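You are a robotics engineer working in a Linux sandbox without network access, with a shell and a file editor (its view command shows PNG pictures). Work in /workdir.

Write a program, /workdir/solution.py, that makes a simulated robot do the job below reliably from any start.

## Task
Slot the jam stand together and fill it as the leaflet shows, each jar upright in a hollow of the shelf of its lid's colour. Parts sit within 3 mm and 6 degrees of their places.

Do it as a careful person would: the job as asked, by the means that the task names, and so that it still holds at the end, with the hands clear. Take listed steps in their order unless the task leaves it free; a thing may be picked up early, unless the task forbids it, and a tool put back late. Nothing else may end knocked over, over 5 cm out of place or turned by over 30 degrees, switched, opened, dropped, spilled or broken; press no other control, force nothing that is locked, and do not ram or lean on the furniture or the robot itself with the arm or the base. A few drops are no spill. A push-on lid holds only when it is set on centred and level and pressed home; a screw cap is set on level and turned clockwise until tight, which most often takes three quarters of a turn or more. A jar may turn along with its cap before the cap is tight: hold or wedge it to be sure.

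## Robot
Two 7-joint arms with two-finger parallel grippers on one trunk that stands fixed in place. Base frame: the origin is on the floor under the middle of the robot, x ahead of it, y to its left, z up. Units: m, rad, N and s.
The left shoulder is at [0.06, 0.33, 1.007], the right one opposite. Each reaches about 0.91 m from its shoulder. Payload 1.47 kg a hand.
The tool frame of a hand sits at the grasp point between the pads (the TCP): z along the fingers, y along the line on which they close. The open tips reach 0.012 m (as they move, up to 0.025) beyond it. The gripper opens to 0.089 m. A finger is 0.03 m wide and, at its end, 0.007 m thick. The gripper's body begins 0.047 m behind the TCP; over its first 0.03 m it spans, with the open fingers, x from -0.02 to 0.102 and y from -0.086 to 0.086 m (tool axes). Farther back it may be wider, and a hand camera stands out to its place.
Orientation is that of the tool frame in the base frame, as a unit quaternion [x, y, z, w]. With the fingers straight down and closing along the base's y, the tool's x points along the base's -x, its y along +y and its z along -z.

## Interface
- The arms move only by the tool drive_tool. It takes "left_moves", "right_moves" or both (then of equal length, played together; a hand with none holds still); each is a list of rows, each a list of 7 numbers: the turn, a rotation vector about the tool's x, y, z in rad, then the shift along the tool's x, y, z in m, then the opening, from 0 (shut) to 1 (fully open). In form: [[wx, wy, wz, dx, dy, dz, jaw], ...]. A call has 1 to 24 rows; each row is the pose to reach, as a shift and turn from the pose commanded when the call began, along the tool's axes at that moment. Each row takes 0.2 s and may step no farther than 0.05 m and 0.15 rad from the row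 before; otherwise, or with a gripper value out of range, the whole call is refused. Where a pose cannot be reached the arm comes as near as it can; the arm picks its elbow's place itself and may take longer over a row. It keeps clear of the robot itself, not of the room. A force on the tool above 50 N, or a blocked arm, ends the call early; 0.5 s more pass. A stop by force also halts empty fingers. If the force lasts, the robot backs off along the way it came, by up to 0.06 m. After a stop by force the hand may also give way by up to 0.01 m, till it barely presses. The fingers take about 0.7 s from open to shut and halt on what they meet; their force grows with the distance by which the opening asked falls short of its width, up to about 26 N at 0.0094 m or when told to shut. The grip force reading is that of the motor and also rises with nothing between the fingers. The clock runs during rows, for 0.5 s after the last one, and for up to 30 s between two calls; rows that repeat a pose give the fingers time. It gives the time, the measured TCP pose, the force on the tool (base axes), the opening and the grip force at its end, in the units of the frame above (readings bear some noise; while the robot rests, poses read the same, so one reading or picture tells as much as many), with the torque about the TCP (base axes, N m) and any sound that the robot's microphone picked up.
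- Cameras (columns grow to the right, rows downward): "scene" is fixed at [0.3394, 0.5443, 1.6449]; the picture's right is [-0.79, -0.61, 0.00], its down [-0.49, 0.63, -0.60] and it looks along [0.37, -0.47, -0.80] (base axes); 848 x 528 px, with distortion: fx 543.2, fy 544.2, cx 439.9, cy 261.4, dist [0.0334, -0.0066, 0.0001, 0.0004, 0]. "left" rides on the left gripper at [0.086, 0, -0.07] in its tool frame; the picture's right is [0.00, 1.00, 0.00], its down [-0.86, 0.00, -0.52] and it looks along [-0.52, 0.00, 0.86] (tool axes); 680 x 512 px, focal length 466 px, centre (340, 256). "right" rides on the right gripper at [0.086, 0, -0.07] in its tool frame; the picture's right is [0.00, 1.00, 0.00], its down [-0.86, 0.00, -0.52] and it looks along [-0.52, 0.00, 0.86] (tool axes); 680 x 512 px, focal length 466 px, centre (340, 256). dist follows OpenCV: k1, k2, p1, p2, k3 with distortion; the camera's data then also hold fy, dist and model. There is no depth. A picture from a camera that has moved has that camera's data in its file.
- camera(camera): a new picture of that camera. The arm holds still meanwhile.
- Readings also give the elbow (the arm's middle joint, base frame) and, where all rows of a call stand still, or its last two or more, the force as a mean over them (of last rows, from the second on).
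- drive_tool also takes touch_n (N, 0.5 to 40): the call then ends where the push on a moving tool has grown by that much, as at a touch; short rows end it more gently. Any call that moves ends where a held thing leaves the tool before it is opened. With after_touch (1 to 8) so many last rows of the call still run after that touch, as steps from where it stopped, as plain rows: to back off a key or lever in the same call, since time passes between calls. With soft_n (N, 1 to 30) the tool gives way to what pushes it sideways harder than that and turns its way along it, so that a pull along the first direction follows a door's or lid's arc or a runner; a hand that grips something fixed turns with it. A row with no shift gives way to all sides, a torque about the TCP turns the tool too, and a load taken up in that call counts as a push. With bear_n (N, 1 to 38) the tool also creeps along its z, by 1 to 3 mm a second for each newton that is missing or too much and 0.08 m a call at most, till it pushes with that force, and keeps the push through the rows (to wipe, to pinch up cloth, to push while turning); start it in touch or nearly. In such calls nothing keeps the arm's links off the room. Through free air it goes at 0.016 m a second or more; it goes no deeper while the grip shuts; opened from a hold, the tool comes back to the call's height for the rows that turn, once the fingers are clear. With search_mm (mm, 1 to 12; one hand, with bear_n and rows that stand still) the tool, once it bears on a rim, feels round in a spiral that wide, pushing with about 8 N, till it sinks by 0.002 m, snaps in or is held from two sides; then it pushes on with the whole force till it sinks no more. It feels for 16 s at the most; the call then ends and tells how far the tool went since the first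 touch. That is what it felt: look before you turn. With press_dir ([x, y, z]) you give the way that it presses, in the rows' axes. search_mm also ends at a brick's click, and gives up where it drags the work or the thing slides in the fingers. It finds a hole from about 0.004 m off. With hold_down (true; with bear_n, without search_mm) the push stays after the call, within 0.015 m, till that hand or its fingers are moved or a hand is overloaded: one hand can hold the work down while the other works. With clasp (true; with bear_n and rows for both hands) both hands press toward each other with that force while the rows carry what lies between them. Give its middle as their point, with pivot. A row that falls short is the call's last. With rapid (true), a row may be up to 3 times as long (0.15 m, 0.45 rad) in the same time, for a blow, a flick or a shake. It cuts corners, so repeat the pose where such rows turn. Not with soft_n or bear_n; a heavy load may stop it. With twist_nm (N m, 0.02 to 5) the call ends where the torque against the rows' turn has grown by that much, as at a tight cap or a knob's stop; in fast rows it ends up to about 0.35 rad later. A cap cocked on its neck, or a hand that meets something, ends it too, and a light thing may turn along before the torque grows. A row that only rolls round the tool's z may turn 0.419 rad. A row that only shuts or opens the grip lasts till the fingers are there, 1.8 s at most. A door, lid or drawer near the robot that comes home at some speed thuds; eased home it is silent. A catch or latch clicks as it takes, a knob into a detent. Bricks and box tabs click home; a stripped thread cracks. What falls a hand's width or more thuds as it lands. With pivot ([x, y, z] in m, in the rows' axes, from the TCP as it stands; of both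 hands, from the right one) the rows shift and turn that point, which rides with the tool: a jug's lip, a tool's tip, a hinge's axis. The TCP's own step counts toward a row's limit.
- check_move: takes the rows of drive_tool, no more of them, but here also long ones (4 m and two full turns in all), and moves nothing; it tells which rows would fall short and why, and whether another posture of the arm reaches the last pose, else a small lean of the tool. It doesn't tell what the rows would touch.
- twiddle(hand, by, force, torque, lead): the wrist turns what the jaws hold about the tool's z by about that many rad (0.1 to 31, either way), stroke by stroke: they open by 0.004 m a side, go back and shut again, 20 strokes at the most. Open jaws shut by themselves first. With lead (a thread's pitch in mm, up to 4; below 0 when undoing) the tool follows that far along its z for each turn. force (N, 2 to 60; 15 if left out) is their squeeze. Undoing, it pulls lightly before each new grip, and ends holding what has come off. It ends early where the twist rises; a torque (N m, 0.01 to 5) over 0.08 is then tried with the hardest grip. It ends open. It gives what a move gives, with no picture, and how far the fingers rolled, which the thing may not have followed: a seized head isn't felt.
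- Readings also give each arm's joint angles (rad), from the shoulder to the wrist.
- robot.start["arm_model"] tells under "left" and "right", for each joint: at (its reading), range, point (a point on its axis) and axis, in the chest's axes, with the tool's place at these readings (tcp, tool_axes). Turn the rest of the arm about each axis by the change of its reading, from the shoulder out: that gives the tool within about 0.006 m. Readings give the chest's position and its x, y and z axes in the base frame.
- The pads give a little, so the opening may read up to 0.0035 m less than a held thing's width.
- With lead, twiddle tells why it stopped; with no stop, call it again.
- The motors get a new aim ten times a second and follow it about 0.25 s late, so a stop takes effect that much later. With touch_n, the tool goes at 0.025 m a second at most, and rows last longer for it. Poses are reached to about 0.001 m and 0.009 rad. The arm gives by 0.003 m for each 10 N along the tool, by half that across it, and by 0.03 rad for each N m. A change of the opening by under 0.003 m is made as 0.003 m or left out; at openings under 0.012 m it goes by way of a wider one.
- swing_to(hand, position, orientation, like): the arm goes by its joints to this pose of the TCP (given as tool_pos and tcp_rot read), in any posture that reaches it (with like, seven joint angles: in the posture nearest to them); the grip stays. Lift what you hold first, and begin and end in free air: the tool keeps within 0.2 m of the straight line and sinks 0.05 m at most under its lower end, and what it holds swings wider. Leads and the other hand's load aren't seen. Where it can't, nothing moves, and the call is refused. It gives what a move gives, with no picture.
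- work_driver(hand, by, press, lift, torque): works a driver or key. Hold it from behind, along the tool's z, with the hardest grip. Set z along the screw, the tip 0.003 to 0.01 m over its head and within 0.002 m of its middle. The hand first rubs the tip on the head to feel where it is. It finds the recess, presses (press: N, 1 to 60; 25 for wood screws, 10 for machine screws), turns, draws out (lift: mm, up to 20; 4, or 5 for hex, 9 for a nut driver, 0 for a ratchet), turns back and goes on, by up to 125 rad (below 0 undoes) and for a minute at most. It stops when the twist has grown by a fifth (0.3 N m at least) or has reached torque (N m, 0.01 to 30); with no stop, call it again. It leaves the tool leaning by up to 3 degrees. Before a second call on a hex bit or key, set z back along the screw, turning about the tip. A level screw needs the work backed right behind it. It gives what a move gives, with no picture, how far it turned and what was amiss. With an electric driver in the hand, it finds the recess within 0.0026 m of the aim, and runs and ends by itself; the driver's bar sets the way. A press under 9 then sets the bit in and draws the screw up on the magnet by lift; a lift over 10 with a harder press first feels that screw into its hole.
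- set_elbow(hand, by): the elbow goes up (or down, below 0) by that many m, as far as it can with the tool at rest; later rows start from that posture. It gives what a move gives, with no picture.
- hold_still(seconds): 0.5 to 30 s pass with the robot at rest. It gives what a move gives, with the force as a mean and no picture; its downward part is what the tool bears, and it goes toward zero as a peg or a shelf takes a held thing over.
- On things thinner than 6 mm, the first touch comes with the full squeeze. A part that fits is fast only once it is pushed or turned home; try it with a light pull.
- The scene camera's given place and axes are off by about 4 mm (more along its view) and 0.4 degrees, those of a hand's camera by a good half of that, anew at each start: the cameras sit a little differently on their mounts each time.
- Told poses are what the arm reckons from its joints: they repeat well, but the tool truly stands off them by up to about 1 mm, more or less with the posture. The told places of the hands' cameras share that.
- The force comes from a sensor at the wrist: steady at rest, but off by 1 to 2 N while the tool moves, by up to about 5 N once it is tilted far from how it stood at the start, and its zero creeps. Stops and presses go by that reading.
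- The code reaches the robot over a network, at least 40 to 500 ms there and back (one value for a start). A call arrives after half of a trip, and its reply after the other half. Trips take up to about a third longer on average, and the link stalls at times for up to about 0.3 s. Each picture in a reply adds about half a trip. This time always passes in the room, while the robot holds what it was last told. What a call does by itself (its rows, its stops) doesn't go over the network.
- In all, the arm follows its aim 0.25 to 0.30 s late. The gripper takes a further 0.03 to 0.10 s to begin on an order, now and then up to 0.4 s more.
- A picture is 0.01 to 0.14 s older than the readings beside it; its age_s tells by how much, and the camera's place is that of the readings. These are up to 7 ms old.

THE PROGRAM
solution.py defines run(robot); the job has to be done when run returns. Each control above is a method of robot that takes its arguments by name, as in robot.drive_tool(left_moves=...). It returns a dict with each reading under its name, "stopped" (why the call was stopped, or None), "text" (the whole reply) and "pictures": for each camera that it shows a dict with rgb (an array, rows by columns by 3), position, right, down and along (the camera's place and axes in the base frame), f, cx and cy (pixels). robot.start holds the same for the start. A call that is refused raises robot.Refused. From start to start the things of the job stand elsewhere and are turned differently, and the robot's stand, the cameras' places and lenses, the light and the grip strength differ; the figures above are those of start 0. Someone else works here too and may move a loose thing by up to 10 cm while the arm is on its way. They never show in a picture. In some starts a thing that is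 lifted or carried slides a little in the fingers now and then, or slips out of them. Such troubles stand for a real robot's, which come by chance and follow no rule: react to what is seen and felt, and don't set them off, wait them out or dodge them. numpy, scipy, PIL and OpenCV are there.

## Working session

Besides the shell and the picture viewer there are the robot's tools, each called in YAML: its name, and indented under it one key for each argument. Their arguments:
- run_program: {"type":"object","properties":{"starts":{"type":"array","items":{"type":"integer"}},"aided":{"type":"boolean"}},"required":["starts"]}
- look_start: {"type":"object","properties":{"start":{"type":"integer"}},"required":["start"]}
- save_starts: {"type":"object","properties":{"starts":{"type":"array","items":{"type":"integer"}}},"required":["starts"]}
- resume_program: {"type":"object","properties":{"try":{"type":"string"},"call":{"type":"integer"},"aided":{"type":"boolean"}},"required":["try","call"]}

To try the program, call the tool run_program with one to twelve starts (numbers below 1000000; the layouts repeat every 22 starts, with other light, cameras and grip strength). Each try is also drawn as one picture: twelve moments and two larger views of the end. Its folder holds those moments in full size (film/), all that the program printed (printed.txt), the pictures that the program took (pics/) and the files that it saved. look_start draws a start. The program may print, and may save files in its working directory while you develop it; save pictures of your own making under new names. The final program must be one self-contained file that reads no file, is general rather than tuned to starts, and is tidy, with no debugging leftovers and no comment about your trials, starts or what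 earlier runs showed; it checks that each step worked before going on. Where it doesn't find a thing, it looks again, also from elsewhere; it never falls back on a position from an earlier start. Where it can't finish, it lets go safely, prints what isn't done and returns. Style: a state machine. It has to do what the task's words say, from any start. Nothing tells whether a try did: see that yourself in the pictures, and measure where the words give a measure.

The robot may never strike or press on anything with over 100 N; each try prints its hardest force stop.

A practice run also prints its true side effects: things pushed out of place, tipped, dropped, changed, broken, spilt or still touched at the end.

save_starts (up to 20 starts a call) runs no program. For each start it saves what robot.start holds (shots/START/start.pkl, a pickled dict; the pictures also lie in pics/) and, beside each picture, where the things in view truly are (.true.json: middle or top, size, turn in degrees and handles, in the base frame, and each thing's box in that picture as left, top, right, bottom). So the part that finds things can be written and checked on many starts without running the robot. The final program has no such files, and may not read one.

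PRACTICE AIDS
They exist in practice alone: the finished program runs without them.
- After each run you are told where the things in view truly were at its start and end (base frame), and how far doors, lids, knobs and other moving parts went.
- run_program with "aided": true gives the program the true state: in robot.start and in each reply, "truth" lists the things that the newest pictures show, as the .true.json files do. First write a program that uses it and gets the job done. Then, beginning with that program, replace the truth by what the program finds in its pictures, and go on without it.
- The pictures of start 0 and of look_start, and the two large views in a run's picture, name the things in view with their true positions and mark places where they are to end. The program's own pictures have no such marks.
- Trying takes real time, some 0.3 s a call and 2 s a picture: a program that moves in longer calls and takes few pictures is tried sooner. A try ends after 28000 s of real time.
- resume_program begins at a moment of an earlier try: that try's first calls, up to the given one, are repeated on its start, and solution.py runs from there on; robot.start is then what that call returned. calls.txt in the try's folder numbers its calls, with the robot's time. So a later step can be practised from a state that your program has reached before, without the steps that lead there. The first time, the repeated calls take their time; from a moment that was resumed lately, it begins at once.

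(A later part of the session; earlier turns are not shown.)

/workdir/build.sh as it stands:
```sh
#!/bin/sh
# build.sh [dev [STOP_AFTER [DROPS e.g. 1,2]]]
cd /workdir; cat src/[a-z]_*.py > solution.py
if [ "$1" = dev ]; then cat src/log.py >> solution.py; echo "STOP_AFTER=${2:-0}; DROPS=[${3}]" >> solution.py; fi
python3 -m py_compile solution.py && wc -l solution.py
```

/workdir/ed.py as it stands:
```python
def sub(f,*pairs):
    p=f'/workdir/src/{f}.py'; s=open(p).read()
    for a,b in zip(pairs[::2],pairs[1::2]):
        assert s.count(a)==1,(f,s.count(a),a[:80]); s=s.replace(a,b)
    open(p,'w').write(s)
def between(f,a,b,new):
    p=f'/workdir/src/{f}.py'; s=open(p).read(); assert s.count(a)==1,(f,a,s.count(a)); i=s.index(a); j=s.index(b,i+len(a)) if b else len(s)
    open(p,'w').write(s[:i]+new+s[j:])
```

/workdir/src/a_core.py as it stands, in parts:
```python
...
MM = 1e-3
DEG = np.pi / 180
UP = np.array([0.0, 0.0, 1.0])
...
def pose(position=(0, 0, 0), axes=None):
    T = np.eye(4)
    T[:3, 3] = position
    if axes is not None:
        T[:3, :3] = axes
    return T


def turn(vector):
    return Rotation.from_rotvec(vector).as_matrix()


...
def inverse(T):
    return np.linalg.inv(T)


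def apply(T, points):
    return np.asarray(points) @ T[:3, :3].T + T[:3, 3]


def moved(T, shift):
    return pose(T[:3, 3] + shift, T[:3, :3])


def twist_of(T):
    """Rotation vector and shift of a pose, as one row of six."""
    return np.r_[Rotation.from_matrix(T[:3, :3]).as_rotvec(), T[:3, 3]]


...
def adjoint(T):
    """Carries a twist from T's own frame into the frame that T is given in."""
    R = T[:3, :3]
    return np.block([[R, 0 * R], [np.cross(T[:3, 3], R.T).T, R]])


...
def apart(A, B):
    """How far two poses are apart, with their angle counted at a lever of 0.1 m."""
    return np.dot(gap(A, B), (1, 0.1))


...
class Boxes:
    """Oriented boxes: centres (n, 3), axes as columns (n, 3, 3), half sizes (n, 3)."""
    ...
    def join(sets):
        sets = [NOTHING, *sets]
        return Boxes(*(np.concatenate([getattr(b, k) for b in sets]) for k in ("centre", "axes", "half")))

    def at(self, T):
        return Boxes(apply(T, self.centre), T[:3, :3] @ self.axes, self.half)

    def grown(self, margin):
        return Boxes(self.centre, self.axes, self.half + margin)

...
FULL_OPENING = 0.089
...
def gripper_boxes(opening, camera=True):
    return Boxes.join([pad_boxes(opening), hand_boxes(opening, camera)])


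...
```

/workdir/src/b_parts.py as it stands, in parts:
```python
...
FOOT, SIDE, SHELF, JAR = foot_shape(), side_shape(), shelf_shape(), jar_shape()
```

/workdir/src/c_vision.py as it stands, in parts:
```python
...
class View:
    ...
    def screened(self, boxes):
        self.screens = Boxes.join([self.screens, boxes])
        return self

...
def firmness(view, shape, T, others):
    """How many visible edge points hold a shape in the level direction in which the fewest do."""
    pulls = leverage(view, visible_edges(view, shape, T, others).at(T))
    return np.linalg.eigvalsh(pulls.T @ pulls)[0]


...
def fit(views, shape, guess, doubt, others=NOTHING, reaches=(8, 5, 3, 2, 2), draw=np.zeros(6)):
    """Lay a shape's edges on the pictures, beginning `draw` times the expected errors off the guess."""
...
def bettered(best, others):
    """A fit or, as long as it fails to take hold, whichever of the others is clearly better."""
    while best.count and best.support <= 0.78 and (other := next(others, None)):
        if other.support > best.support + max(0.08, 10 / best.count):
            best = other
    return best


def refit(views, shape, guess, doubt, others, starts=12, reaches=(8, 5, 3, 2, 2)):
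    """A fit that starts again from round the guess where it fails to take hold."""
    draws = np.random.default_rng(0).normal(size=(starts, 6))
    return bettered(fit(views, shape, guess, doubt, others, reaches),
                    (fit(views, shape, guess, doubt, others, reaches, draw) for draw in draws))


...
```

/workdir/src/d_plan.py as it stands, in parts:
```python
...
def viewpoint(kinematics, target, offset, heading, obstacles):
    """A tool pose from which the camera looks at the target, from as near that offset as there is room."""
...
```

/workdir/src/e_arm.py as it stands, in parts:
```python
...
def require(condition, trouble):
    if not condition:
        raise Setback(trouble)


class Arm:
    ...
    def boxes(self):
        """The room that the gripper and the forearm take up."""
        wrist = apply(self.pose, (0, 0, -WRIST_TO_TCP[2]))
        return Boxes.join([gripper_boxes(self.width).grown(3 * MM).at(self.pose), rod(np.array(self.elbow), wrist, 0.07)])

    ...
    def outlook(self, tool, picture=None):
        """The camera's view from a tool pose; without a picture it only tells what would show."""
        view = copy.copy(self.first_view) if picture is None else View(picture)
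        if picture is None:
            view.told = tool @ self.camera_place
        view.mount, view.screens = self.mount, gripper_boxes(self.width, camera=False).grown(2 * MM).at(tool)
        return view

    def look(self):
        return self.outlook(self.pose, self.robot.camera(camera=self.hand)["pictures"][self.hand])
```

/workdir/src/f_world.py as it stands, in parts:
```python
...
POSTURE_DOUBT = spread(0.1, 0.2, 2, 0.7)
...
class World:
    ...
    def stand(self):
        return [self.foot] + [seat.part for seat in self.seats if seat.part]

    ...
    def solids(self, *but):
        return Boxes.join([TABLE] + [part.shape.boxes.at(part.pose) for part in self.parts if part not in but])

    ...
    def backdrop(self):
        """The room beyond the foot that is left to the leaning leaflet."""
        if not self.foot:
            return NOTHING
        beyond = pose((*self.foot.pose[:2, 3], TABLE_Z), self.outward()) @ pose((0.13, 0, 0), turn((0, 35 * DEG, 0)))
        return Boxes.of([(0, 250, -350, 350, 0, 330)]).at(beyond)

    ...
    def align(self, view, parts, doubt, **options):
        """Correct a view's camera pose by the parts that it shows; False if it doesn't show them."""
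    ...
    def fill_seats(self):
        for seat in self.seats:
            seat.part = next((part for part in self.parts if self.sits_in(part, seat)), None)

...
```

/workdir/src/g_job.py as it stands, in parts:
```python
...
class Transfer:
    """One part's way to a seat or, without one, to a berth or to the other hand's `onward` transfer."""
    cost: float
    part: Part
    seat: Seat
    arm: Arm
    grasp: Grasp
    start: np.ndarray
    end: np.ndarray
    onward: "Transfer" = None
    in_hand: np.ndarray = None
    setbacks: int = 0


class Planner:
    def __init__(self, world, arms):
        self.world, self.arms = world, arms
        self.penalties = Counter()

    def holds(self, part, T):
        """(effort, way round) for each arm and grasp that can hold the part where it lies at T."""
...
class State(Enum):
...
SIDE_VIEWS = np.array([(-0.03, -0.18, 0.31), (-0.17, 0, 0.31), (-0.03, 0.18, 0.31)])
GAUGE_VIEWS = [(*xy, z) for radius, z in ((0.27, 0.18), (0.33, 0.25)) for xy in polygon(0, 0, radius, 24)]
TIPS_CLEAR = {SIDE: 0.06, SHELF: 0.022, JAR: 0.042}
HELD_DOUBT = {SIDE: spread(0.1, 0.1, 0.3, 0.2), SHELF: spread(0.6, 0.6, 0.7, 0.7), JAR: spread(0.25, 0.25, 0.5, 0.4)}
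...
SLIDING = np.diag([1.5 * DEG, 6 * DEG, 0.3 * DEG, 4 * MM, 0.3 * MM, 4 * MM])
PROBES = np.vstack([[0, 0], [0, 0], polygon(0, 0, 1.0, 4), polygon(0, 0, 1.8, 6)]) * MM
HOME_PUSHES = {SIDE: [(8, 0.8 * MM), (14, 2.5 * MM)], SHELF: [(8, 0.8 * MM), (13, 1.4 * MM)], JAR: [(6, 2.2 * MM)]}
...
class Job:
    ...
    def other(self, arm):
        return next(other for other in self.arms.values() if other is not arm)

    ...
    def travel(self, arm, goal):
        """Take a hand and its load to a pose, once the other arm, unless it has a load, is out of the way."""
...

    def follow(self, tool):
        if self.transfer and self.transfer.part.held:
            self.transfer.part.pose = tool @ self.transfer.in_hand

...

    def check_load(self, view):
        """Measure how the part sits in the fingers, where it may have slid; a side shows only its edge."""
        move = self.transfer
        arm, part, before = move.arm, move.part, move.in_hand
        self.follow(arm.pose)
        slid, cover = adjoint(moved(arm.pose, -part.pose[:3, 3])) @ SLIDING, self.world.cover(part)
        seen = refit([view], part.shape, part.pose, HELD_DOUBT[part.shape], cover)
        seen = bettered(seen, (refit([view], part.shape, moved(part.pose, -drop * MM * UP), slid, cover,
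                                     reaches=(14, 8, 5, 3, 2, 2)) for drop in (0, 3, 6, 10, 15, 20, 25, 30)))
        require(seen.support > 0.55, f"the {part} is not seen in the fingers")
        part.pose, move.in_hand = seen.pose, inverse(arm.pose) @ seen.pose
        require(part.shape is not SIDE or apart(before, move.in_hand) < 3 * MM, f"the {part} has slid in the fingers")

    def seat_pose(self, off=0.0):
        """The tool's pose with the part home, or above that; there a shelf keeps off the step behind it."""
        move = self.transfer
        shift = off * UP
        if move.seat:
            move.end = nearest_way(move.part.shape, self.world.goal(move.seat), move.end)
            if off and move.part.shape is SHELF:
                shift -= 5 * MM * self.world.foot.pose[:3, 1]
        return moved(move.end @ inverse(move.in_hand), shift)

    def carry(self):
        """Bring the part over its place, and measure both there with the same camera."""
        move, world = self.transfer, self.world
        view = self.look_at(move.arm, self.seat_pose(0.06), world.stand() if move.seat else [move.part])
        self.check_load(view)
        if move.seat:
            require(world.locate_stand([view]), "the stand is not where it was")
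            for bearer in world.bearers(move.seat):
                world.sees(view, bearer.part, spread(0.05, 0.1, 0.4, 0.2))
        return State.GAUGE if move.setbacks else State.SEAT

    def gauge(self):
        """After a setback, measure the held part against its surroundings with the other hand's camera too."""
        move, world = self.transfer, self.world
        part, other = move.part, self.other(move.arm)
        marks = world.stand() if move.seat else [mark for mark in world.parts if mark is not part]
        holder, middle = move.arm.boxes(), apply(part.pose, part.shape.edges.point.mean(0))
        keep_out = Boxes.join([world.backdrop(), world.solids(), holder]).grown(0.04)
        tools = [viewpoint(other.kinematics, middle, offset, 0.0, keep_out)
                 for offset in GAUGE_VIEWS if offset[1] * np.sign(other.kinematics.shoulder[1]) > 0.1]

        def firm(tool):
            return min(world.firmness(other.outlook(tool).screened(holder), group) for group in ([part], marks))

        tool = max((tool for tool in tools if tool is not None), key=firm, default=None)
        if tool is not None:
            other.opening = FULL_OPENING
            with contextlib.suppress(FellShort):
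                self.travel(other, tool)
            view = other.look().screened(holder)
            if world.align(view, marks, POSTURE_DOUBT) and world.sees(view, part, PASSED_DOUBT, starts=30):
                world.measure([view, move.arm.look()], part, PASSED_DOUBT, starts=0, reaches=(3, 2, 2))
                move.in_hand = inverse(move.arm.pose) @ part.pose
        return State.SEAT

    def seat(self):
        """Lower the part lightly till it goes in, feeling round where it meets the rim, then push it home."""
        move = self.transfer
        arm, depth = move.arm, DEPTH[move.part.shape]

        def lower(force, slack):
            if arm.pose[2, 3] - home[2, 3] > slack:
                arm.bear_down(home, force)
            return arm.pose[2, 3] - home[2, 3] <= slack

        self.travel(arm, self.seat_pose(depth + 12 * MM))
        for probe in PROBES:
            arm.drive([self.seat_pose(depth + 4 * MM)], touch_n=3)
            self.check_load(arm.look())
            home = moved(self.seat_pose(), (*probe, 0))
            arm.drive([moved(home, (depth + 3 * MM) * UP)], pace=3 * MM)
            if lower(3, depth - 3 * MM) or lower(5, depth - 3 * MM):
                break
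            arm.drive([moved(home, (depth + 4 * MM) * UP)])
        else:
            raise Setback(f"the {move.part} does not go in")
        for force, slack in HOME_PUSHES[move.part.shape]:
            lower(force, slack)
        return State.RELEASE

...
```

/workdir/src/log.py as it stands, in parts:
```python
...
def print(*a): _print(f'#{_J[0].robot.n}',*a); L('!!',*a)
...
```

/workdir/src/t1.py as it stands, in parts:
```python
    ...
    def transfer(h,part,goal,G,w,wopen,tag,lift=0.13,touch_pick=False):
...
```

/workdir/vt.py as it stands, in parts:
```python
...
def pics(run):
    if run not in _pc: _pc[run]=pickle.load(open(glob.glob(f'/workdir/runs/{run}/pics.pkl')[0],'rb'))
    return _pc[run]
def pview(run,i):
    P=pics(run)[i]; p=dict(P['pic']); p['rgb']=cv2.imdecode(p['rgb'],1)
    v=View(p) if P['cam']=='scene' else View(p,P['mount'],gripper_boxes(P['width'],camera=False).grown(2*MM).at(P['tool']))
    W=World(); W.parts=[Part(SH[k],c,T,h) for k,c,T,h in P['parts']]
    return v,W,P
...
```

```bash
cd /workdir; for s in 112 110 111 128 119; do echo == $s; awk '/^GAUGE/{g=1} /^SEAT/{g=0} /== side|ERR gauge|^!! slide/{print} g&&/fit|pic/{print}' runs/040_start$s/log.txt | cut -c1-90 | awk '/fit side/{n++; l=$0; if(n<=1)print; next} {if(n>1)print "   x" n l; n=0; print}' | head -30; done
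```

```text
== 112
  == side right cost 0.8 lean 0 at[0.0 35.0 76.8] w9 from[340.1 108.6 769.0] to[390.2 33.1
!! slide [6.9]
  #59 pic 17 left
     fit foot n209 s0.97 d[-0.2 -0.6 -0.2 0.2 0.0 0.6]
     fit side n254 s0.93 d[3.1 -18.4 -5.1 0.4 0.4 -0.5]
  #60 pic 18 right
     fit side n315 s0.81 d[0.1 -0.1 3.0 0.3 0.1 -0.1]
  ERR gauge [-1.5 -18.5 -0.9 0.8 0.0 -0.6]
  #72 pic 21 left
     fit foot n208 s0.97 d[-0.5 -0.8 -0.2 0.6 -0.0 0.7]
     fit side n254 s0.94 d[8.7 -21.1 -6.7 0.5 0.7 -0.0]
  #73 pic 22 right
     fit side n315 s0.81 d[1.3 0.3 4.1 0.3 0.1 -0.1]
  ERR gauge [-0.5 -20.6 1.0 0.8 -0.3 -0.4]
  #85 pic 25 left
     fit foot n208 s0.97 d[-0.4 -0.8 -0.2 0.6 -0.1 0.8]
     fit side n254 s0.92 d[9.6 -21.2 -9.6 0.6 0.9 -0.4]
  #86 pic 26 right
     fit side n316 s0.82 d[1.7 -1.8 3.9 0.4 0.1 -0.1]
  ERR gauge [-1.7 -24.3 0.5 0.8 -0.1 -0.9]
  #103 pic 29 left
     fit stand n1282 s0.88 d[0.7 1.6 -2.3 -0.5 0.5 -0.7]
     fit side n208 s0.92 d[13.7 -16.9 -3.3 1.2 1.2 0.3]
  #104 pic 30 right
     fit side n268 s0.86 d[0.4 7.0 -2.9 -0.4 -0.1 0.2]
  ERR gauge [6.4 -9.5 0.2 0.9 0.2 0.4]
  == side right cost 0.7 lean 0 at[0.0 35.0 76.8] w9 from[340.8 152.7 768.8] to[389.5 32.8
  == side right cost 0.5 lean 15 at[-0.0 3.7 48.2] w9 from[339.6 107.8 767.7] to[418.8 -15
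!! slide [4.2]
  #166 pic 44 left
== 110
  == side right cost 3.6 lean 60 at[-0.0 -74.3 32.5] w9 from[707.8 119.9 768.5] to[833.0 -
!! slide [12.1]
  #62 pic 15 left
     fit foot n275 s0.92 d[-0.2 0.8 -1.0 -0.6 0.2 -0.7]
     fit side n275 s0.88 d[-38.3 -8.5 -7.5 1.1 -1.9 -3.3]
  #63 pic 16 right
     fit side n372 s0.88 d[-0.0 -0.2 -0.7 -0.3 0.2 0.2]
  ERR gauge [-8.3 -11.9 -12.3 1.4 -0.3 -0.5]
  == side left cost 1.0 lean 0 at[0.0 8.0 58.8] w9 from[715.0 162.8 768.5] to[646.3 -49.7 
!! slide [12.2]
  #101 pic 24 right
     fit stand n239 s0.95 d[0.1 0.1 2.2 0.9 1.1 0.2]
     fit side n200 s0.68 d[62.6 10.6 7.7 1.9 4.6 -3.1]
  #102 pic 25 left
     fit side n240 s0.59 d[6.0 1.2 -4.6 -0.5 0.5 -0.6]
  ERR gauge [3.0 15.8 6.3 1.6 -1.2 2.4]
  #114 pic 28 right
     fit stand n238 s0.95 d[-0.0 -0.0 1.7 0.9 1.0 0.1]
     fit side n197 s0.73 d[63.3 22.7 -1.8 -0.3 3.9 -1.9]
  #115 pic 29 left
     fit side n237 s0.66 d[6.2 2.7 -4.7 -0.5 0.5 -0.6]
  ERR gauge [3.0 1.6 12.8 3.2 -1.6 3.8]
  #127 pic 32 right
     fit stand n231 s0.94 d[0.3 0.0 1.1 0.8 1.0 0.3]
     fit side n203 s0.80 d[27.9 47.7 -10.4 -3.4 1.0 0.2]
  #128 pic 33 left
     fit side n241 s0.70 d[3.0 4.1 -2.2 -0.4 0.2 -0.4]
  ERR gauge [7.4 12.3 4.8 1.3 -0.8 2.6]
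  #141 pic 36 right
     fit stand n501 s0.94 d[1.4 1.1 -0.4 -0.5 -0.1 -0.4]
== 111
  == side right cost 0.7 lean 30 at[-0.0 26.8 74.6] w9 from[420.0 192.2 768.4] to[398.4 -4
!! slide [14.3]
  #56 pic 15 left
     fit foot n264 s0.88 d[-0.8 0.7 -1.2 -0.2 0.6 -0.8]
     fit side n239 s0.90 d[37.2 -9.9 3.7 -0.9 1.8 -0.6]
  #57 pic 16 right
     fit side n289 s0.77 d[2.0 2.1 2.2 0.3 0.2 -0.4]
  ERR gauge [11.5 -8.3 5.0 -0.7 0.0 0.5]
  #69 pic 19 left
     fit foot n268 s0.86 d[-0.8 0.8 -0.6 -0.4 0.6 -0.8]
     fit side n240 s0.88 d[34.3 -21.9 1.3 0.0 1.4 -0.5]
  #70 pic 20 right
     fit side n292 s0.75 d[1.9 1.1 1.3 0.2 0.1 -0.2]
  ERR gauge [10.1 -11.1 2.7 -0.9 -0.7 0.7]
  #82 pic 23 left
     fit foot n268 s0.86 d[-0.6 0.4 -1.2 -0.3 0.8 -0.6]
     fit side n239 s0.92 d[13.2 -29.8 3.6 1.3 -0.2 0.5]
  #83 pic 24 right
     fit side n289 s0.76 d[0.5 -0.6 0.4 0.2 0.1 -0.2]
  ERR gauge [11.3 -13.7 4.5 -0.3 -0.2 0.3]
  == side right cost 0.5 lean 15 at[-0.0 3.7 48.2] w9 from[428.3 147.9 768.5] to[589.7 -19
!! slide [16.5]
  == side right cost 0.5 lean 30 at[-0.0 -0.2 46.6] w9 from[428.8 149.0 768.3] to[589.5 -2
== 128
  == side right cost 0.7 lean 15 at[-0.0 30.7 76.2] w9 from[698.1 -283.5 769.2] to[601.1 -
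!! slide [15.7]
  #63 pic 18 left
     fit foot n209 s0.89 d[-1.6 0.2 1.9 -1.1 -1.3 -0.4]
     fit side n244 s0.33 d[4.4 6.4 31.2 -0.4 -0.8 1.4]
  ERR gauge [-184.9 -4.6 -6.3 0.5 -16.0 15.4]
  #75 pic 21 left
     fit foot n206 s0.96 d[-1.7 0.4 1.4 -0.9 -1.5 -0.5]
     fit side n244 s0.91 d[21.5 -12.9 0.6 0.0 1.8 -0.6]
  #76 pic 22 right
     fit side n289 s0.85 d[0.1 -1.1 0.2 0.2 0.0 -0.2]
  ERR gauge [-179.1 -17.5 -0.5 0.7 -10.0 7.7]
  == side right cost 0.5 lean 15 at[-0.0 3.7 48.2] w9 from[717.7 -243.2 768.7] to[492.7 -4
!! slide [9.9]
  #122 pic 33 left
     fit stand n346 s0.96 d[-2.7 -1.1 1.3 -1.1 -0.8 -0.4]
     fit side n230 s0.87 d[-14.9 -5.7 7.9 1.7 -2.0 -1.2]
  #123 pic 34 right
     fit side n268 s0.79 d[-0.1 -1.4 -0.5 -0.0 -0.1 0.1]
  ERR gauge [9.8 -7.6 4.1 1.6 0.5 -1.6]
  == side right cost 0.7 lean 15 at[-0.0 30.7 76.2] w9 from[492.8 -494.0 778.0] to[492.6 -
== 119
  == side left cost 0.9 lean 30 at[-0.0 -33.2 46.6] w9 from[729.1 141.4 768.8] to[719.4 -1
!! slide [4.4]
  #51 pic 15 right
     fit foot n221 s0.96 d[1.5 0.6 2.9 -0.4 0.8 -0.2]
     fit side n243 s0.87 d[30.7 16.2 2.9 -0.5 2.0 1.8]
  #52 pic 16 left
     fit side n308 s0.74 d[0.7 1.3 -0.4 0.1 0.1 0.1]
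  ERR gauge [-2.0 18.1 2.6 -0.7 -0.1 0.7]
  == side left cost 0.5 lean 15 at[-0.0 3.7 48.2] w9 from[725.5 185.8 768.0] to[734.8 59.4
!! slide [5.2]
  #85 pic 24 right
     fit stand n370 s0.84 d[1.1 0.5 0.6 -0.4 1.4 0.2]
     fit side n218 s0.87 d[-9.6 11.8 4.0 0.4 -1.2 0.1]
  #86 pic 25 left
     fit side n256 s0.79 d[0.5 0.7 -0.4 -0.1 -0.0 -0.1]
  ERR gauge [2.1 9.9 4.7 0.3 0.3 0.4]
  #98 pic 28 right
     fit stand n356 s0.87 d[1.1 0.3 1.4 -1.0 0.9 0.2]
     fit side n216 s0.87 d[-24.0 26.4 6.0 -0.9 -2.7 1.4]
  #99 pic 29 left
     fit side n255 s0.76 d[-0.6 -0.0 1.0 -0.1 -0.1 -0.0]
  ERR gauge [2.5 8.1 2.1 0.4 0.1 0.7]
  #111 pic 32 right
     fit stand n365 s0.85 d[1.0 0.1 0.7 -0.4 1.3 0.0]
     fit side n215 s0.86 d[39.9 28.6 5.3 -1.2 3.8 -0.7]
  #112 pic 33 left
     fit side n253 s0.81 d[1.7 -2.5 -2.8 -0.3 -0.0 -0.4]
  ERR gauge [-5.5 7.7 0.5 0.2 -0.9 0.4]
```

```bash
cd /workdir && python - <<'E'
exec(open('/workdir/ed.py').read())
s=open('src/g_job.py').read()
a=s.index('    def check_load(self, view):'); b=s.index('    def seat_pose(')
s=s[:a]+'''    def fit_load(self, views, freedom):
        """The fit of the held part where it sat in the fingers or, failing that, where it has slid to."""
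        arm, part = self.transfer.arm, self.transfer.part
        self.follow(arm.pose)
        slid, cover = adjoint(moved(arm.pose, -part.pose[:3, 3])) @ freedom, self.world.cover(part)
        seen = refit(views, part.shape, part.pose, HELD_DOUBT[part.shape], cover)
        return bettered(seen, (refit(views, part.shape, moved(part.pose, -drop * MM * UP), slid, cover,
                                     reaches=(14, 8, 5, 3, 2, 2)) for drop in (0, 3, 6, 10, 15, 20, 25, 30)))

'''+s[a:]
open('/tmp/x.py','w').write(s)
E
cat > tmp/g1.py <<'E'
# offline gauge test on run 040: belief = pose at the grasp shifted up
exec(open('/workdir/vt.py').read())
import re
FREE=np.diag([0.02*DEG,6*DEG,0.02*DEG,4*MM,0.02*MM,4*MM])
g=np.random.default_rng(1)
for st in sys.argv[1:]:
    run='040_start'+st; P=pics(run); true=None; seenk=set()
    for i,p in enumerate(P):
        if p['state']=='grasp':
            k,_,T=p['fits'][-1]; true=inverse(p['tool'])@T; hand=p['cam']; n=0
        if p['state']=='carry': last=i
        if p['state']=='gauge' and p['cam']!=hand and n<1:
            n+=1
            view,W,meta=pview(run,i); own,_,m2=pview(run,last); A=m2['tool']
            view.screened(gripper_boxes(m2['width']).grown(3*MM).at(A))
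            part=[q for q in W.parts if q.held][0]; W.fill_seats()
            part.pose=moved(A@pose(axes=turn((0,g.normal()*3*DEG,0)))@true,g.uniform(3,20)*MM*UP)
            W.align(view,W.stand(),POSTURE_DOUBT)
            slid=adjoint(moved(A,-part.pose[:3,3]))@FREE; cover=W.cover(part)
            t0=time.time()
            fits=(refit([view],SIDE,moved(part.pose,-d*MM*UP),slid,cover,reaches=(14,8,5,3,2,2)) for d in (0,3,6,10,15,20,25,30))
            f=bettered(next(fits),fits)
            e=lambda T:(twist_of(inverse(A@true)@T)*1e3).round(1)
            f2=refit([view,own],SIDE,f.pose,slid,cover,starts=0,reaches=(5,3,2,2))
            f3=refit([own],SIDE,f2.pose,HELD_DOUBT[SIDE],cover); f4=refit([own],SIDE,A@true,HELD_DOUBT[SIDE],cover); f5=refit([own],SIDE,f.pose,HELD_DOUBT[SIDE],cover)
            print(st,i,'w%.0f'%(m2['width']*1e3),f.count,'%.2f'%f.support,e(f.pose),'| joint',e(f2.pose)[[0,4,5]],'| own %.2f'%f3.support,e(f3.pose)[[0,4,5]],'nojoint %.2f true %.2f'%(f5.support,f4.support))
E
python tmp/g1.py 112 110 115 118 121 128 119 111
```

```text
112 17 w9 255 0.90 [-2.  -0.  -0.   0.1 -0.1 -0.7] | joint [-2.4 -0.1 -0.6] | own 0.93 [-2.3 -0.1 -0.5] nojoint 0.94 true 0.91
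112 44 w9 243 0.85 [-6.1 -0.1  0.  -0.1 -0.5  0.5] | joint [-8.  -0.5  0.3] | own 0.73 [-7.8 -0.4  0.5] nojoint 0.73 true 0.75
110 15 w9 282 0.78 [-7.  -0.  -0.   0.   0.8  0.4] | joint [-6.8  0.6  0.3] | own 0.91 [-6.  -0.   0.3] nojoint 0.91 true 0.88
110 24 w9 197 0.63 [ 6.2  0.  -0.   0.   0.1 -0.4] | joint [ 8.4  0.2 -0.3] | own 0.73 [ 7.9  0.6 -0.1] nojoint 0.73 true 0.77
115 15 w22 225 0.82 [ 0.1  8.8  0.  -1.  -0.  -0.1] | joint [0.1 0.  0.6] | own 0.88 [1.1 0.3 0.5] nojoint 0.88 true 0.84
115 31 w9 214 0.84 [ 0.7 -0.1 -0.   0.  -0.1  0.9] | joint [ 2.6 -0.1  0.6] | own 0.68 [1.4 0.1 0.5] nojoint 0.65 true 0.76
118 15 w22 185 0.79 [  0.1 -18.9  -0.    1.1  -0.    0.6] | joint [0.1 0.  0.7] | own 0.80 [0.4 0.2 0.6] nojoint 0.69 true 0.80
118 24 w9 228 0.87 [-4.2  0.1 -0.   0.1 -0.4 -0.1] | joint [-5.6 -0.4 -0.4] | own 0.82 [-5.3 -0.4 -0.4] nojoint 0.83 true 0.85
121 15 w9 229 0.88 [ 0.7 -0.1  0.  -0.   1.2  0.3] | joint [2.  1.3 0.3] | own 0.92 [3.6 0.6 0.1] nojoint 0.91 true 0.91
121 25 w9 184 0.88 [15.8  0.  -0.   0.1  0.4  0.5] | joint [17.8  0.4  0.5] | own 0.76 [17.   0.3  0.3] nojoint 0.77 true 0.89
128 18 w9 243 0.85 [ 1.7 -0.1  0.  -0.  -0.8  0.6] | joint [-2.3 -0.8  0.3] | own 0.75 [-2.2 -0.7  0.2] nojoint 0.75 true 0.84
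128 33 w9 229 0.84 [ 7.3 -0.  -0.1 -0.1 -0.3 -0. ] | joint [ 7.5 -0.3 -0.1] | own 0.62 [ 7.6 -0.2  0. ] nojoint 0.61 true 0.75
119 15 w9 242 0.73 [-1.3  0.1 -0.  -0.  -0.1  0.7] | joint [1.5 0.1 0.2] | own 0.90 [1.7 0.1 0.1] nojoint 0.68 true 0.95
119 24 w9 218 0.86 [ 3.1  0.   0.  -0.   0.2 -0.1] | joint [ 3.7  0.1 -0. ] | own 0.82 [ 3.4  0.1 -0. ] nojoint 0.82 true 0.82
111 15 w9 235 0.89 [ 8.  -0.   0.  -0.   0.4 -0.2] | joint [ 5.6  0.7 -0.3] | own 0.82 [ 5.1  0.8 -0.4] nojoint 0.86 true 0.78
```

```bash
cd /workdir && python - <<'E'
exec(open('/workdir/ed.py').read())
s=open('src/g_job.py').read()
a=s.index('    def check_load(self, view):'); b=s.index('    def seat_pose(')
s=s[:a]+'''    def slid_fits(self, view, freedom):
        """Fits of the held part, beginning ever farther down from where it sat in the fingers."""
        part = self.transfer.part
        cover = self.world.cover(part)
        return (refit([view], part.shape, moved(part.pose, -drop * MM * UP), freedom, cover,
                      reaches=(14, 8, 5, 3, 2, 2)) for drop in (0, 3, 6, 10, 15, 20, 25, 30))

    def check_load(self, view):
        """Measure how the part sits in the fingers; a side shows too little of itself to tell where it has slid to."""
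        move = self.transfer
        arm, part = move.arm, move.part
        self.follow(arm.pose)
        if move.needs_gauging():
            return
        seen = refit([view], part.shape, part.pose, HELD_DOUBT[part.shape], self.world.cover(part))
        seen = bettered(seen, self.slid_fits(view, move.about_tool(SLIDING)))
        require(seen.support > 0.55, f"the {part} is not seen in the fingers")
        require(part.shape is not SIDE or apart(part.pose, seen.pose) < 2.5 * MM, f"the {part} has slid in the fingers")
        part.pose, move.in_hand = seen.pose, inverse(arm.pose) @ seen.pose

'''+s[b:]
a=s.index('    def gauge(self):'); b=s.index('    def seat(self):')
s=s[:a]+'''    def gauge(self):
        """Measure the held side against its surroundings with the other hand's camera, which sees its face."""
        move, world = self.transfer, self.world
        part = move.part
        marks = world.stand() if move.seat else [mark for mark in world.parts if mark is not part]
        view = self.look_across(move.arm, part, marks)
        require(world.align(view, marks, POSTURE_DOUBT), "the other hand's camera does not find its bearings")
        freedom = move.about_tool(BETWEEN_PADS)
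        fits = self.slid_fits(view, freedom)
        seen = bettered(next(fits), fits)
        require(seen.support > 0.55, f"the {part} is not seen in the fingers")
        part.pose = fit([view, move.arm.look()], part.shape, seen.pose, freedom, world.cover(part), (5, 3, 2, 2)).pose
        move.in_hand = inverse(move.arm.pose) @ part.pose
        return State.SEAT

'''+s[b:]
open('src/g_job.py','w').write(s)
sub('g_job','State.GAUGE if move.setbacks else','State.GAUGE if move.needs_gauging() else',
'''    def follow(self, tool):
''','''    def look_across(self, holder, part, marks):
        """A picture by the free hand, from its own side, that shows both the held part and the marks well."""
        arm, world = self.other(holder), self.world
        screens, middle = holder.boxes(), apply(part.pose, part.shape.edges.point.mean(0))
        keep_out = Boxes.join([world.backdrop(), world.solids(), screens]).grown(0.04)
        tools = [viewpoint(arm.kinematics, middle, offset, 0.0, keep_out)
                 for offset in CROSS_VIEWS if offset[1] * np.sign(arm.kinematics.shoulder[1]) > 0.1]
        tools = [tool for tool in tools if tool is not None]
        require(tools, f"the other hand finds no place to see the {part} from")
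        arm.opening = FULL_OPENING
        with contextlib.suppress(FellShort):
            self.travel(arm, max(tools, key=lambda tool: min(
                world.firmness(arm.outlook(tool).screened(screens), group) for group in ([part], marks))))
        return arm.look().screened(screens)

    def follow(self, tool):
''','GAUGE_VIEWS = ','CROSS_VIEWS = ',
'PROBES = ','BETWEEN_PADS = np.diag([0.02 * DEG, 6 * DEG, 0.02 * DEG, 4 * MM, 0.02 * MM, 4 * MM])\nPROBES = ',
'''    setbacks: int = 0
''','''    setbacks: int = 0

    def needs_gauging(self):
        return self.part.shape is SIDE and self.setbacks > 0

    def about_tool(self, twists):
        """Twists in the tool's axes, as expected errors of the part's pose."""
        return adjoint(moved(self.arm.pose, -self.part.pose[:3, 3])) @ twists
''')
E
./build.sh dev 2 -1,-2
```

```text
2189 solution.py
```

run_program:
  starts: [112,110,128,111,120,125,130]
  aided: true

```text
start 112: the program ran to its end; ended at 210 s after 117 calls; force stops 0; side effects: none; picture: runs/041_start112/film.png
truly, at the start (base frame, m): slate foot middle [0.404, -0.063, 0.76], turned -81.0 degrees; stepped side middle [0.342, 0.152, 0.815], turned -92.0 degrees; stepped side middle [0.34, 0.107, 0.815], turned -92.0 degrees; red jar shelf middle [0.347, 0.32, 0.768], turned -2.0 degrees; red jam jar middle [0.287, -0.256, 0.776], turned -89.0 degrees; red jam jar middle [0.343, -0.371, 0.776], turned -129.0 degrees; red jam jar middle [0.396, -0.312, 0.776], turned -169.0 degrees; orange jar shelf middle [0.349, 0.408, 0.768], turned -2.0 degrees; orange jam jar middle [0.288, -0.314, 0.776], turned -49.0 degrees; orange jam jar middle [0.341, -0.255, 0.776], turned -89.0 degrees; orange jam jar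 middle [0.397, -0.37, 0.776], turned -129.0 degrees; purple jar shelf middle [0.344, 0.232, 0.768], turned -2.0 degrees; purple jam jar middle [0.289, -0.372, 0.776], turned -9.0 degrees; purple jam jar middle [0.342, -0.313, 0.776], turned -49.0 degrees; purple jam jar middle [0.395, -0.254, 0.776], turned -89.0 degrees; leaflet middle [0.649, 0.005, 0.883], turned -89.0 degrees
truly, at the end (base frame, m): slate foot middle [0.404, -0.063, 0.76], turned -81.0 degrees; stepped side middle [0.418, -0.158, 0.816], turned -81.0 degrees; stepped side middle [0.39, 0.033, 0.817], turned -81.0 degrees; red jam jar middle [0.287, -0.256, 0.776], turned -89.0 degrees; red jam jar middle [0.343, -0.371, 0.776], turned -129.0 degrees; red jam jar middle [0.396, -0.312, 0.776], turned -169.0 degrees; orange jam jar middle [0.288, -0.314, 0.776], turned -49.0 degrees; orange jam jar middle [0.341, -0.255, 0.776], turned -89.0 degrees; orange jam jar middle [0.397, -0.37, 0.776], turned -129.0 degrees; purple jam jar middle [0.289, -0.372, 0.776], turned -9.0 degrees; purple jam jar middle [0.342, -0.313, 0.776], turned -49.0 degrees; purple jam jar middle [0.395, -0.254, 0.776], turned -89.0 degrees
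#50 slide [5.1]
#53 CARRY: the side has slid in the fingers
#86 slide [4.3]
#90 CARRY: the side has slid in the fingers
#116 Not done: still to be put in: purple shelf, orange shelf, red shelf, purple jar, purple jar, purple jar, orange jar, orange jar, orange jar, red jar, red jar, red jar
#117 t 209.4 MB 503

start 110: the program ran to its end; ended at 282 s after 124 calls; force stops 0; side effects: none; picture: runs/041_start110/film.png
truly, at the start (base frame, m): slate foot middle [0.741, -0.071, 0.76], turned -13.0 degrees; stepped side middle [0.715, 0.163, 0.815], turned -99.0 degrees; stepped side middle [0.709, 0.119, 0.815], turned -99.0 degrees; red jar shelf middle [0.741, 0.329, 0.768], turned -9.0 degrees; red jam jar middle [0.632, -0.265, 0.776], turned -94.0 degrees; red jam jar middle [0.678, -0.384, 0.776], turned -134.0 degrees; red jam jar middle [0.736, -0.33, 0.776], turned -174.0 degrees; orange jar shelf middle [0.754, 0.416, 0.768], turned -9.0 degrees; orange jam jar middle [0.628, -0.323, 0.776], turned -54.0 degrees; orange jam jar middle [0.686, -0.268, 0.776], turned -94.0 degrees; orange jam jar middle [0.732, -0.388, 0.776], turned -134.0 degrees; purple jar shelf middle [0.727, 0.242, 0.768], turned -9.0 degrees; purple jam jar middle [0.625, -0.381, 0.776], turned -14.0 degrees; purple jam jar middle [0.682, -0.326, 0.776], turned -54.0 degrees; purple jam jar middle [0.746, -0.265, 0.776], turned -77.0 degrees; copper hopper middle [0.182, -0.793, 0.773], turned 133.0 degrees
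truly, at the end (base frame, m): slate foot middle [0.741, -0.071, 0.76], turned -13.0 degrees; stepped side middle [0.647, -0.05, 0.817], turned -13.0 degrees; stepped side middle [0.834, -0.093, 0.817], turned -13.0 degrees; red jar shelf middle [0.741, 0.329, 0.768], turned -9.0 degrees; red jam jar middle [0.632, -0.265, 0.776], turned -94.0 degrees; red jam jar middle [0.678, -0.384, 0.776], turned -134.0 degrees; red jam jar middle [0.736, -0.33, 0.776], turned -174.0 degrees; orange jar shelf middle [0.754, 0.416, 0.768], turned -9.0 degrees; orange jam jar middle [0.628, -0.323, 0.776], turned -54.0 degrees; orange jam jar middle [0.686, -0.268, 0.776], turned -94.0 degrees; orange jam jar middle [0.732, -0.388, 0.776], turned -134.0 degrees; purple jar shelf middle [0.727, 0.242, 0.768], turned -9.0 degrees; purple jam jar middle [0.625, -0.381, 0.776], turned -14.0 degrees; purple jam jar middle [0.682, -0.326, 0.776], turned -54.0 degrees; purple jam jar middle [0.746, -0.265, 0.776], turned -77.0 degrees
#46 slide [15.1]
#56 CARRY: the side has slid in the fingers
#91 slide [9.0]
#95 CARRY: the side has slid in the fingers
#123 Not done: still to be put in: purple shelf, orange shelf, red shelf, purple jar, purple jar, purple jar, orange jar, orange jar, orange jar, red jar, red jar, red jar
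#124 t 280.9 MB 505

start 128: the program ran to its end; ended at 254 s after 120 calls; force stops 0; side effects: none; picture: runs/041_start128/film.png
truly, at the start (base frame, m): slate foot middle [0.547, -0.414, 0.76], turned -124.0 degrees; stepped side middle [0.718, -0.242, 0.815], turned -116.0 degrees; stepped side middle [0.698, -0.282, 0.815], turned -116.0 degrees; red jar shelf middle [0.792, -0.091, 0.768], turned -26.0 degrees; red jam jar middle [0.419, -0.539, 0.776], turned -121.0 degrees; red jam jar middle [0.405, -0.667, 0.776], turned -161.0 degrees; red jam jar middle [0.481, -0.645, 0.776], turned 159.0 degrees; orange jar shelf middle [0.83, -0.012, 0.768], turned -26.0 degrees; orange jam jar middle [0.389, -0.589, 0.776], turned -81.0 degrees; orange jam jar middle [0.466, -0.568, 0.776], turned -121.0 degrees; orange jam jar middle [0.451, -0.695, 0.776], turned -161.0 degrees; purple jar shelf middle [0.753, -0.17, 0.768], turned -26.0 degrees; purple jam jar middle [0.359, -0.638, 0.776], turned -41.0 degrees; purple jam jar middle [0.435, -0.617, 0.776], turned -81.0 degrees; purple jam jar middle [0.512, -0.596, 0.776], turned -121.0 degrees; rimmed jar board middle [0.435, -0.617, 0.756], turned -121.0 degrees
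truly, at the end (base frame, m): slate foot middle [0.547, -0.414, 0.76], turned -124.0 degrees; stepped side middle [0.493, -0.493, 0.817], turned -124.0 degrees; stepped side middle [0.601, -0.335, 0.817], turned -124.0 degrees; red jar shelf middle [0.792, -0.091, 0.768], turned -26.0 degrees; red jam jar middle [0.419, -0.539, 0.776], turned -121.0 degrees; red jam jar middle [0.405, -0.667, 0.776], turned -161.0 degrees; red jam jar middle [0.481, -0.645, 0.776], turned 159.0 degrees; orange jar shelf middle [0.83, -0.012, 0.768], turned -26.0 degrees; orange jam jar middle [0.389, -0.589, 0.776], turned -81.0 degrees; orange jam jar middle [0.466, -0.568, 0.776], turned -121.0 degrees; orange jam jar middle [0.451, -0.695, 0.776], turned -161.0 degrees; purple jar shelf middle [0.753, -0.17, 0.768], turned -26.0 degrees; purple jam jar middle [0.359, -0.638, 0.776], turned -41.0 degrees; purple jam jar middle [0.435, -0.617, 0.776], turned -81.0 degrees; purple jam jar middle [0.512, -0.596, 0.776], turned -121.0 degrees; rimmed jar board middle [0.435, -0.617, 0.756], turned -121.0 degrees
#33 missing [('jar', 'purple')]
#54 slide [5.7]
#57 CARRY: the side has slid in the fingers
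#88 slide [4.7]
#92 CARRY: the side has slid in the fingers
#119 Not done: still to be put in: purple shelf, orange shelf, red shelf, purple jar, purple jar, purple jar, orange jar, orange jar, orange jar, red jar, red jar, red jar
#120 t 253.9 MB 505

start 111: the program ran to its end; ended at 194 s after 114 calls; force stops 0; side effects: none; picture: runs/041_start111/film.png
truly, at the start (base frame, m): slate foot middle [0.494, -0.031, 0.76], turned -173.0 degrees; stepped side middle [0.42, 0.192, 0.815], turned -79.0 degrees; stepped side middle [0.428, 0.148, 0.815], turned -79.0 degrees; red jar shelf middle [0.389, 0.358, 0.768], turned 11.0 degrees; red jam jar middle [0.461, -0.227, 0.776], turned -72.0 degrees; red jam jar middle [0.549, -0.321, 0.776], turned -112.0 degrees; red jam jar middle [0.582, -0.249, 0.776], turned -152.0 degrees; orange jar shelf middle [0.373, 0.444, 0.768], turned 11.0 degrees; orange jam jar middle [0.479, -0.282, 0.776], turned -32.0 degrees; orange jam jar middle [0.512, -0.21, 0.776], turned -72.0 degrees; orange jam jar middle [0.6, -0.304, 0.776], turned -112.0 degrees; purple jar shelf middle [0.405, 0.271, 0.768], turned 11.0 degrees; purple jam jar middle [0.497, -0.338, 0.776], turned 8.0 degrees; purple jam jar middle [0.53, -0.266, 0.776], turned -32.0 degrees; purple jam jar middle [0.563, -0.193, 0.776], turned -72.0 degrees; rimmed jar board middle [0.53, -0.266, 0.756], turned -72.0 degrees
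truly, at the end (base frame, m): slate foot middle [0.494, -0.031, 0.76], turned -173.0 degrees; stepped side middle [0.399, -0.041, 0.817], turned -173.0 degrees; stepped side middle [0.589, -0.02, 0.817], turned -174.0 degrees; red jar shelf middle [0.389, 0.358, 0.768], turned 11.0 degrees; red jam jar middle [0.461, -0.227, 0.776], turned -72.0 degrees; red jam jar middle [0.549, -0.321, 0.776], turned -112.0 degrees; red jam jar middle [0.582, -0.249, 0.776], turned -152.0 degrees; orange jar shelf middle [0.373, 0.444, 0.768], turned 11.0 degrees; orange jam jar middle [0.479, -0.282, 0.776], turned -32.0 degrees; orange jam jar middle [0.512, -0.21, 0.776], turned -72.0 degrees; orange jam jar middle [0.6, -0.304, 0.776], turned -112.0 degrees; purple jar shelf middle [0.405, 0.271, 0.768], turned 11.0 degrees; purple jam jar middle [0.497, -0.338, 0.776], turned 8.0 degrees; purple jam jar middle [0.53, -0.266, 0.776], turned -32.0 degrees; purple jam jar middle [0.563, -0.193, 0.776], turned -72.0 degrees
#46 slide [13.3]
#50 CARRY: the side has slid in the fingers
#82 slide [11.9]
#86 CARRY: the side is not seen in the fingers
#113 Not done: still to be put in: purple shelf, orange shelf, red shelf, purple jar, purple jar, purple jar, orange jar, orange jar, orange jar, red jar, red jar, red jar
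#114 t 193.5 MB 507

start 120: the program ran to its end; ended at 194 s after 103 calls; force stops 0; side effects: none; picture: runs/041_start120/film.png
truly, at the start (base frame, m): slate foot middle [0.661, -0.234, 0.76], turned -94.0 degrees; stepped side middle [0.713, -0.017, 0.815], turned -103.0 degrees; stepped side middle [0.703, -0.061, 0.815], turned -103.0 degrees; red jar shelf middle [0.753, 0.146, 0.768], turned -13.0 degrees; red jam jar middle [0.558, -0.403, 0.776], turned -103.0 degrees; red jam jar middle [0.585, -0.528, 0.776], turned -143.0 degrees; red jam jar middle [0.651, -0.483, 0.776], turned 177.0 degrees; orange jar shelf middle [0.773, 0.232, 0.768], turned -13.0 degrees; orange jam jar middle [0.545, -0.459, 0.776], turned -63.0 degrees; orange jam jar middle [0.611, -0.415, 0.776], turned -103.0 degrees; orange jam jar middle [0.641, -0.552, 0.776], turned 79.0 degrees; purple jar shelf middle [0.732, 0.061, 0.768], turned -13.0 degrees; purple jam jar middle [0.532, -0.516, 0.776], turned -23.0 degrees; purple jam jar middle [0.598, -0.471, 0.776], turned -63.0 degrees; purple jam jar middle [0.663, -0.426, 0.776], turned -103.0 degrees; rimmed jar board middle [0.598, -0.471, 0.756], turned -103.0 degrees
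truly, at the end (base frame, m): slate foot middle [0.661, -0.234, 0.76], turned -94.0 degrees; stepped side middle [0.669, -0.138, 0.817], turned -94.0 degrees; stepped side middle [0.654, -0.33, 0.817], turned -94.0 degrees; red jar shelf middle [0.753, 0.146, 0.768], turned -13.0 degrees; red jam jar middle [0.558, -0.403, 0.776], turned -103.0 degrees; red jam jar middle [0.585, -0.528, 0.776], turned -143.0 degrees; red jam jar middle [0.651, -0.483, 0.776], turned 177.0 degrees; orange jar shelf middle [0.773, 0.232, 0.768], turned -13.0 degrees; orange jam jar middle [0.545, -0.459, 0.776], turned -63.0 degrees; orange jam jar middle [0.611, -0.415, 0.776], turned -103.0 degrees; orange jam jar middle [0.641, -0.552, 0.776], turned 79.0 degrees; purple jar shelf middle [0.732, 0.061, 0.768], turned -13.0 degrees; purple jam jar middle [0.532, -0.516, 0.776], turned -23.0 degrees; purple jam jar middle [0.598, -0.471, 0.776], turned -63.0 degrees; purple jam jar middle [0.663, -0.426, 0.776], turned -103.0 degrees
#46 slide [6.3]
#49 CARRY: the side has slid in the fingers
#81 slide [5.1]
#102 Not done: still to be put in: purple shelf, orange shelf, red shelf, purple jar, purple jar, purple jar, orange jar, orange jar, orange jar, red jar, red jar, red jar
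#103 t 193.5 MB 506

start 125: the program ran to its end; ended at 251 s after 120 calls; force stops 0; side effects: none; picture: runs/041_start125/film.png
truly, at the start (base frame, m): slate foot middle [0.605, -0.444, 0.76], turned -120.0 degrees; stepped side middle [0.7, -0.241, 0.815], turned -131.0 degrees; stepped side middle [0.671, -0.275, 0.815], turned -131.0 degrees; red jar shelf middle [0.809, -0.113, 0.768], turned -41.0 degrees; red jam jar middle [0.402, -0.54, 0.776], turned -121.0 degrees; red jam jar middle [0.389, -0.667, 0.776], turned -161.0 degrees; red jam jar middle [0.465, -0.645, 0.776], turned 159.0 degrees; orange jar shelf middle [0.866, -0.047, 0.768], turned -41.0 degrees; orange jam jar middle [0.372, -0.59, 0.776], turned -81.0 degrees; orange jam jar middle [0.448, -0.568, 0.776], turned -121.0 degrees; orange jam jar middle [0.435, -0.695, 0.776], turned -161.0 degrees; purple jar shelf middle [0.752, -0.18, 0.768], turned -41.0 degrees; purple jam jar middle [0.342, -0.639, 0.776], turned -41.0 degrees; purple jam jar middle [0.418, -0.618, 0.776], turned -81.0 degrees; purple jam jar middle [0.495, -0.596, 0.776], turned -121.0 degrees; rimmed jar board middle [0.418, -0.618, 0.756], turned -121.0 degrees
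truly, at the end (base frame, m): slate foot middle [0.605, -0.444, 0.76], turned -120.0 degrees; stepped side middle [0.558, -0.528, 0.816], turned -119.0 degrees; stepped side middle [0.653, -0.361, 0.816], turned -119.0 degrees; red jar shelf middle [0.809, -0.113, 0.768], turned -41.0 degrees; red jam jar middle [0.402, -0.54, 0.776], turned -121.0 degrees; red jam jar middle [0.389, -0.667, 0.776], turned -161.0 degrees; red jam jar middle [0.465, -0.645, 0.776], turned 159.0 degrees; orange jar shelf middle [0.866, -0.047, 0.768], turned -41.0 degrees; orange jam jar middle [0.372, -0.59, 0.776], turned -81.0 degrees; orange jam jar middle [0.448, -0.568, 0.776], turned -121.0 degrees; orange jam jar middle [0.435, -0.695, 0.776], turned -161.0 degrees; purple jar shelf middle [0.752, -0.18, 0.768], turned -41.0 degrees; purple jam jar middle [0.342, -0.639, 0.776], turned -41.0 degrees; purple jam jar middle [0.418, -0.618, 0.776], turned -81.0 degrees; purple jam jar middle [0.495, -0.596, 0.776], turned -121.0 degrees; rimmed jar board middle [0.418, -0.618, 0.756], turned -121.0 degrees
#33 missing [('jar', 'purple'), ('jar', 'orange')]
#52 slide [14.3]
#56 CARRY: the side has slid in the fingers
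#89 slide [3.1]
#92 CARRY: the side has slid in the fingers
#119 Not done: still to be put in: purple shelf, orange shelf, red shelf, purple jar, purple jar, purple jar, orange jar, orange jar, orange jar, red jar, red jar, red jar
#120 t 250.8 MB 505

start 130: the program ran to its end; ended at 238 s after 119 calls; force stops 0; side effects: none; picture: runs/041_start130/film.png
truly, at the start (base frame, m): slate foot middle [0.7, -0.216, 0.76], turned -89.0 degrees; stepped side middle [0.647, 0.01, 0.815], turned -100.0 degrees; stepped side middle [0.639, -0.034, 0.815], turned -100.0 degrees; red jar shelf middle [0.676, 0.176, 0.768], turned -10.0 degrees; red jam jar middle [0.597, -0.391, 0.776], turned -95.0 degrees; red jam jar middle [0.64, -0.511, 0.776], turned -135.0 degrees; red jam jar middle [0.699, -0.458, 0.776], turned -175.0 degrees; orange jar shelf middle [0.691, 0.262, 0.768], turned -10.0 degrees; orange jam jar middle [0.591, -0.449, 0.776], turned -55.0 degrees; orange jam jar middle [0.65, -0.396, 0.776], turned -95.0 degrees; orange jam jar middle [0.694, -0.516, 0.776], turned -135.0 degrees; purple jar shelf middle [0.661, 0.089, 0.768], turned -10.0 degrees; purple jam jar middle [0.586, -0.507, 0.776], turned -15.0 degrees; purple jam jar middle [0.645, -0.454, 0.776], turned -55.0 degrees; purple jam jar middle [0.704, -0.401, 0.776], turned -95.0 degrees; ribbed parts board middle [0.668, 0.126, 0.759], turned -100.0 degrees
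truly, at the end (base frame, m): slate foot middle [0.7, -0.216, 0.76], turned -89.0 degrees; stepped side middle [0.702, -0.312, 0.817], turned -89.0 degrees; stepped side middle [0.698, -0.12, 0.817], turned -89.0 degrees; red jar shelf middle [0.676, 0.176, 0.768], turned -10.0 degrees; red jam jar middle [0.597, -0.391, 0.776], turned -95.0 degrees; red jam jar middle [0.64, -0.511, 0.776], turned -135.0 degrees; red jam jar middle [0.699, -0.458, 0.776], turned -175.0 degrees; orange jar shelf middle [0.691, 0.262, 0.768], turned -10.0 degrees; orange jam jar middle [0.591, -0.449, 0.776], turned -55.0 degrees; orange jam jar middle [0.65, -0.396, 0.776], turned -95.0 degrees; orange jam jar middle [0.694, -0.516, 0.776], turned -135.0 degrees; purple jar shelf middle [0.661, 0.089, 0.768], turned -10.0 degrees; purple jam jar middle [0.586, -0.507, 0.776], turned -15.0 degrees; purple jam jar middle [0.645, -0.454, 0.776], turned -55.0 degrees; purple jam jar middle [0.704, -0.401, 0.776], turned -95.0 degrees
#46 slide [11.6]
#50 CARRY: the side has slid in the fingers
#89 slide [14.3]
#92 CARRY: the side has slid in the fingers
#118 Not done: still to be put in: purple shelf, orange shelf, red shelf, purple jar, purple jar, purple jar, orange jar, orange jar, orange jar, red jar, red jar, red jar
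#119 t 237.8 MB 507
```

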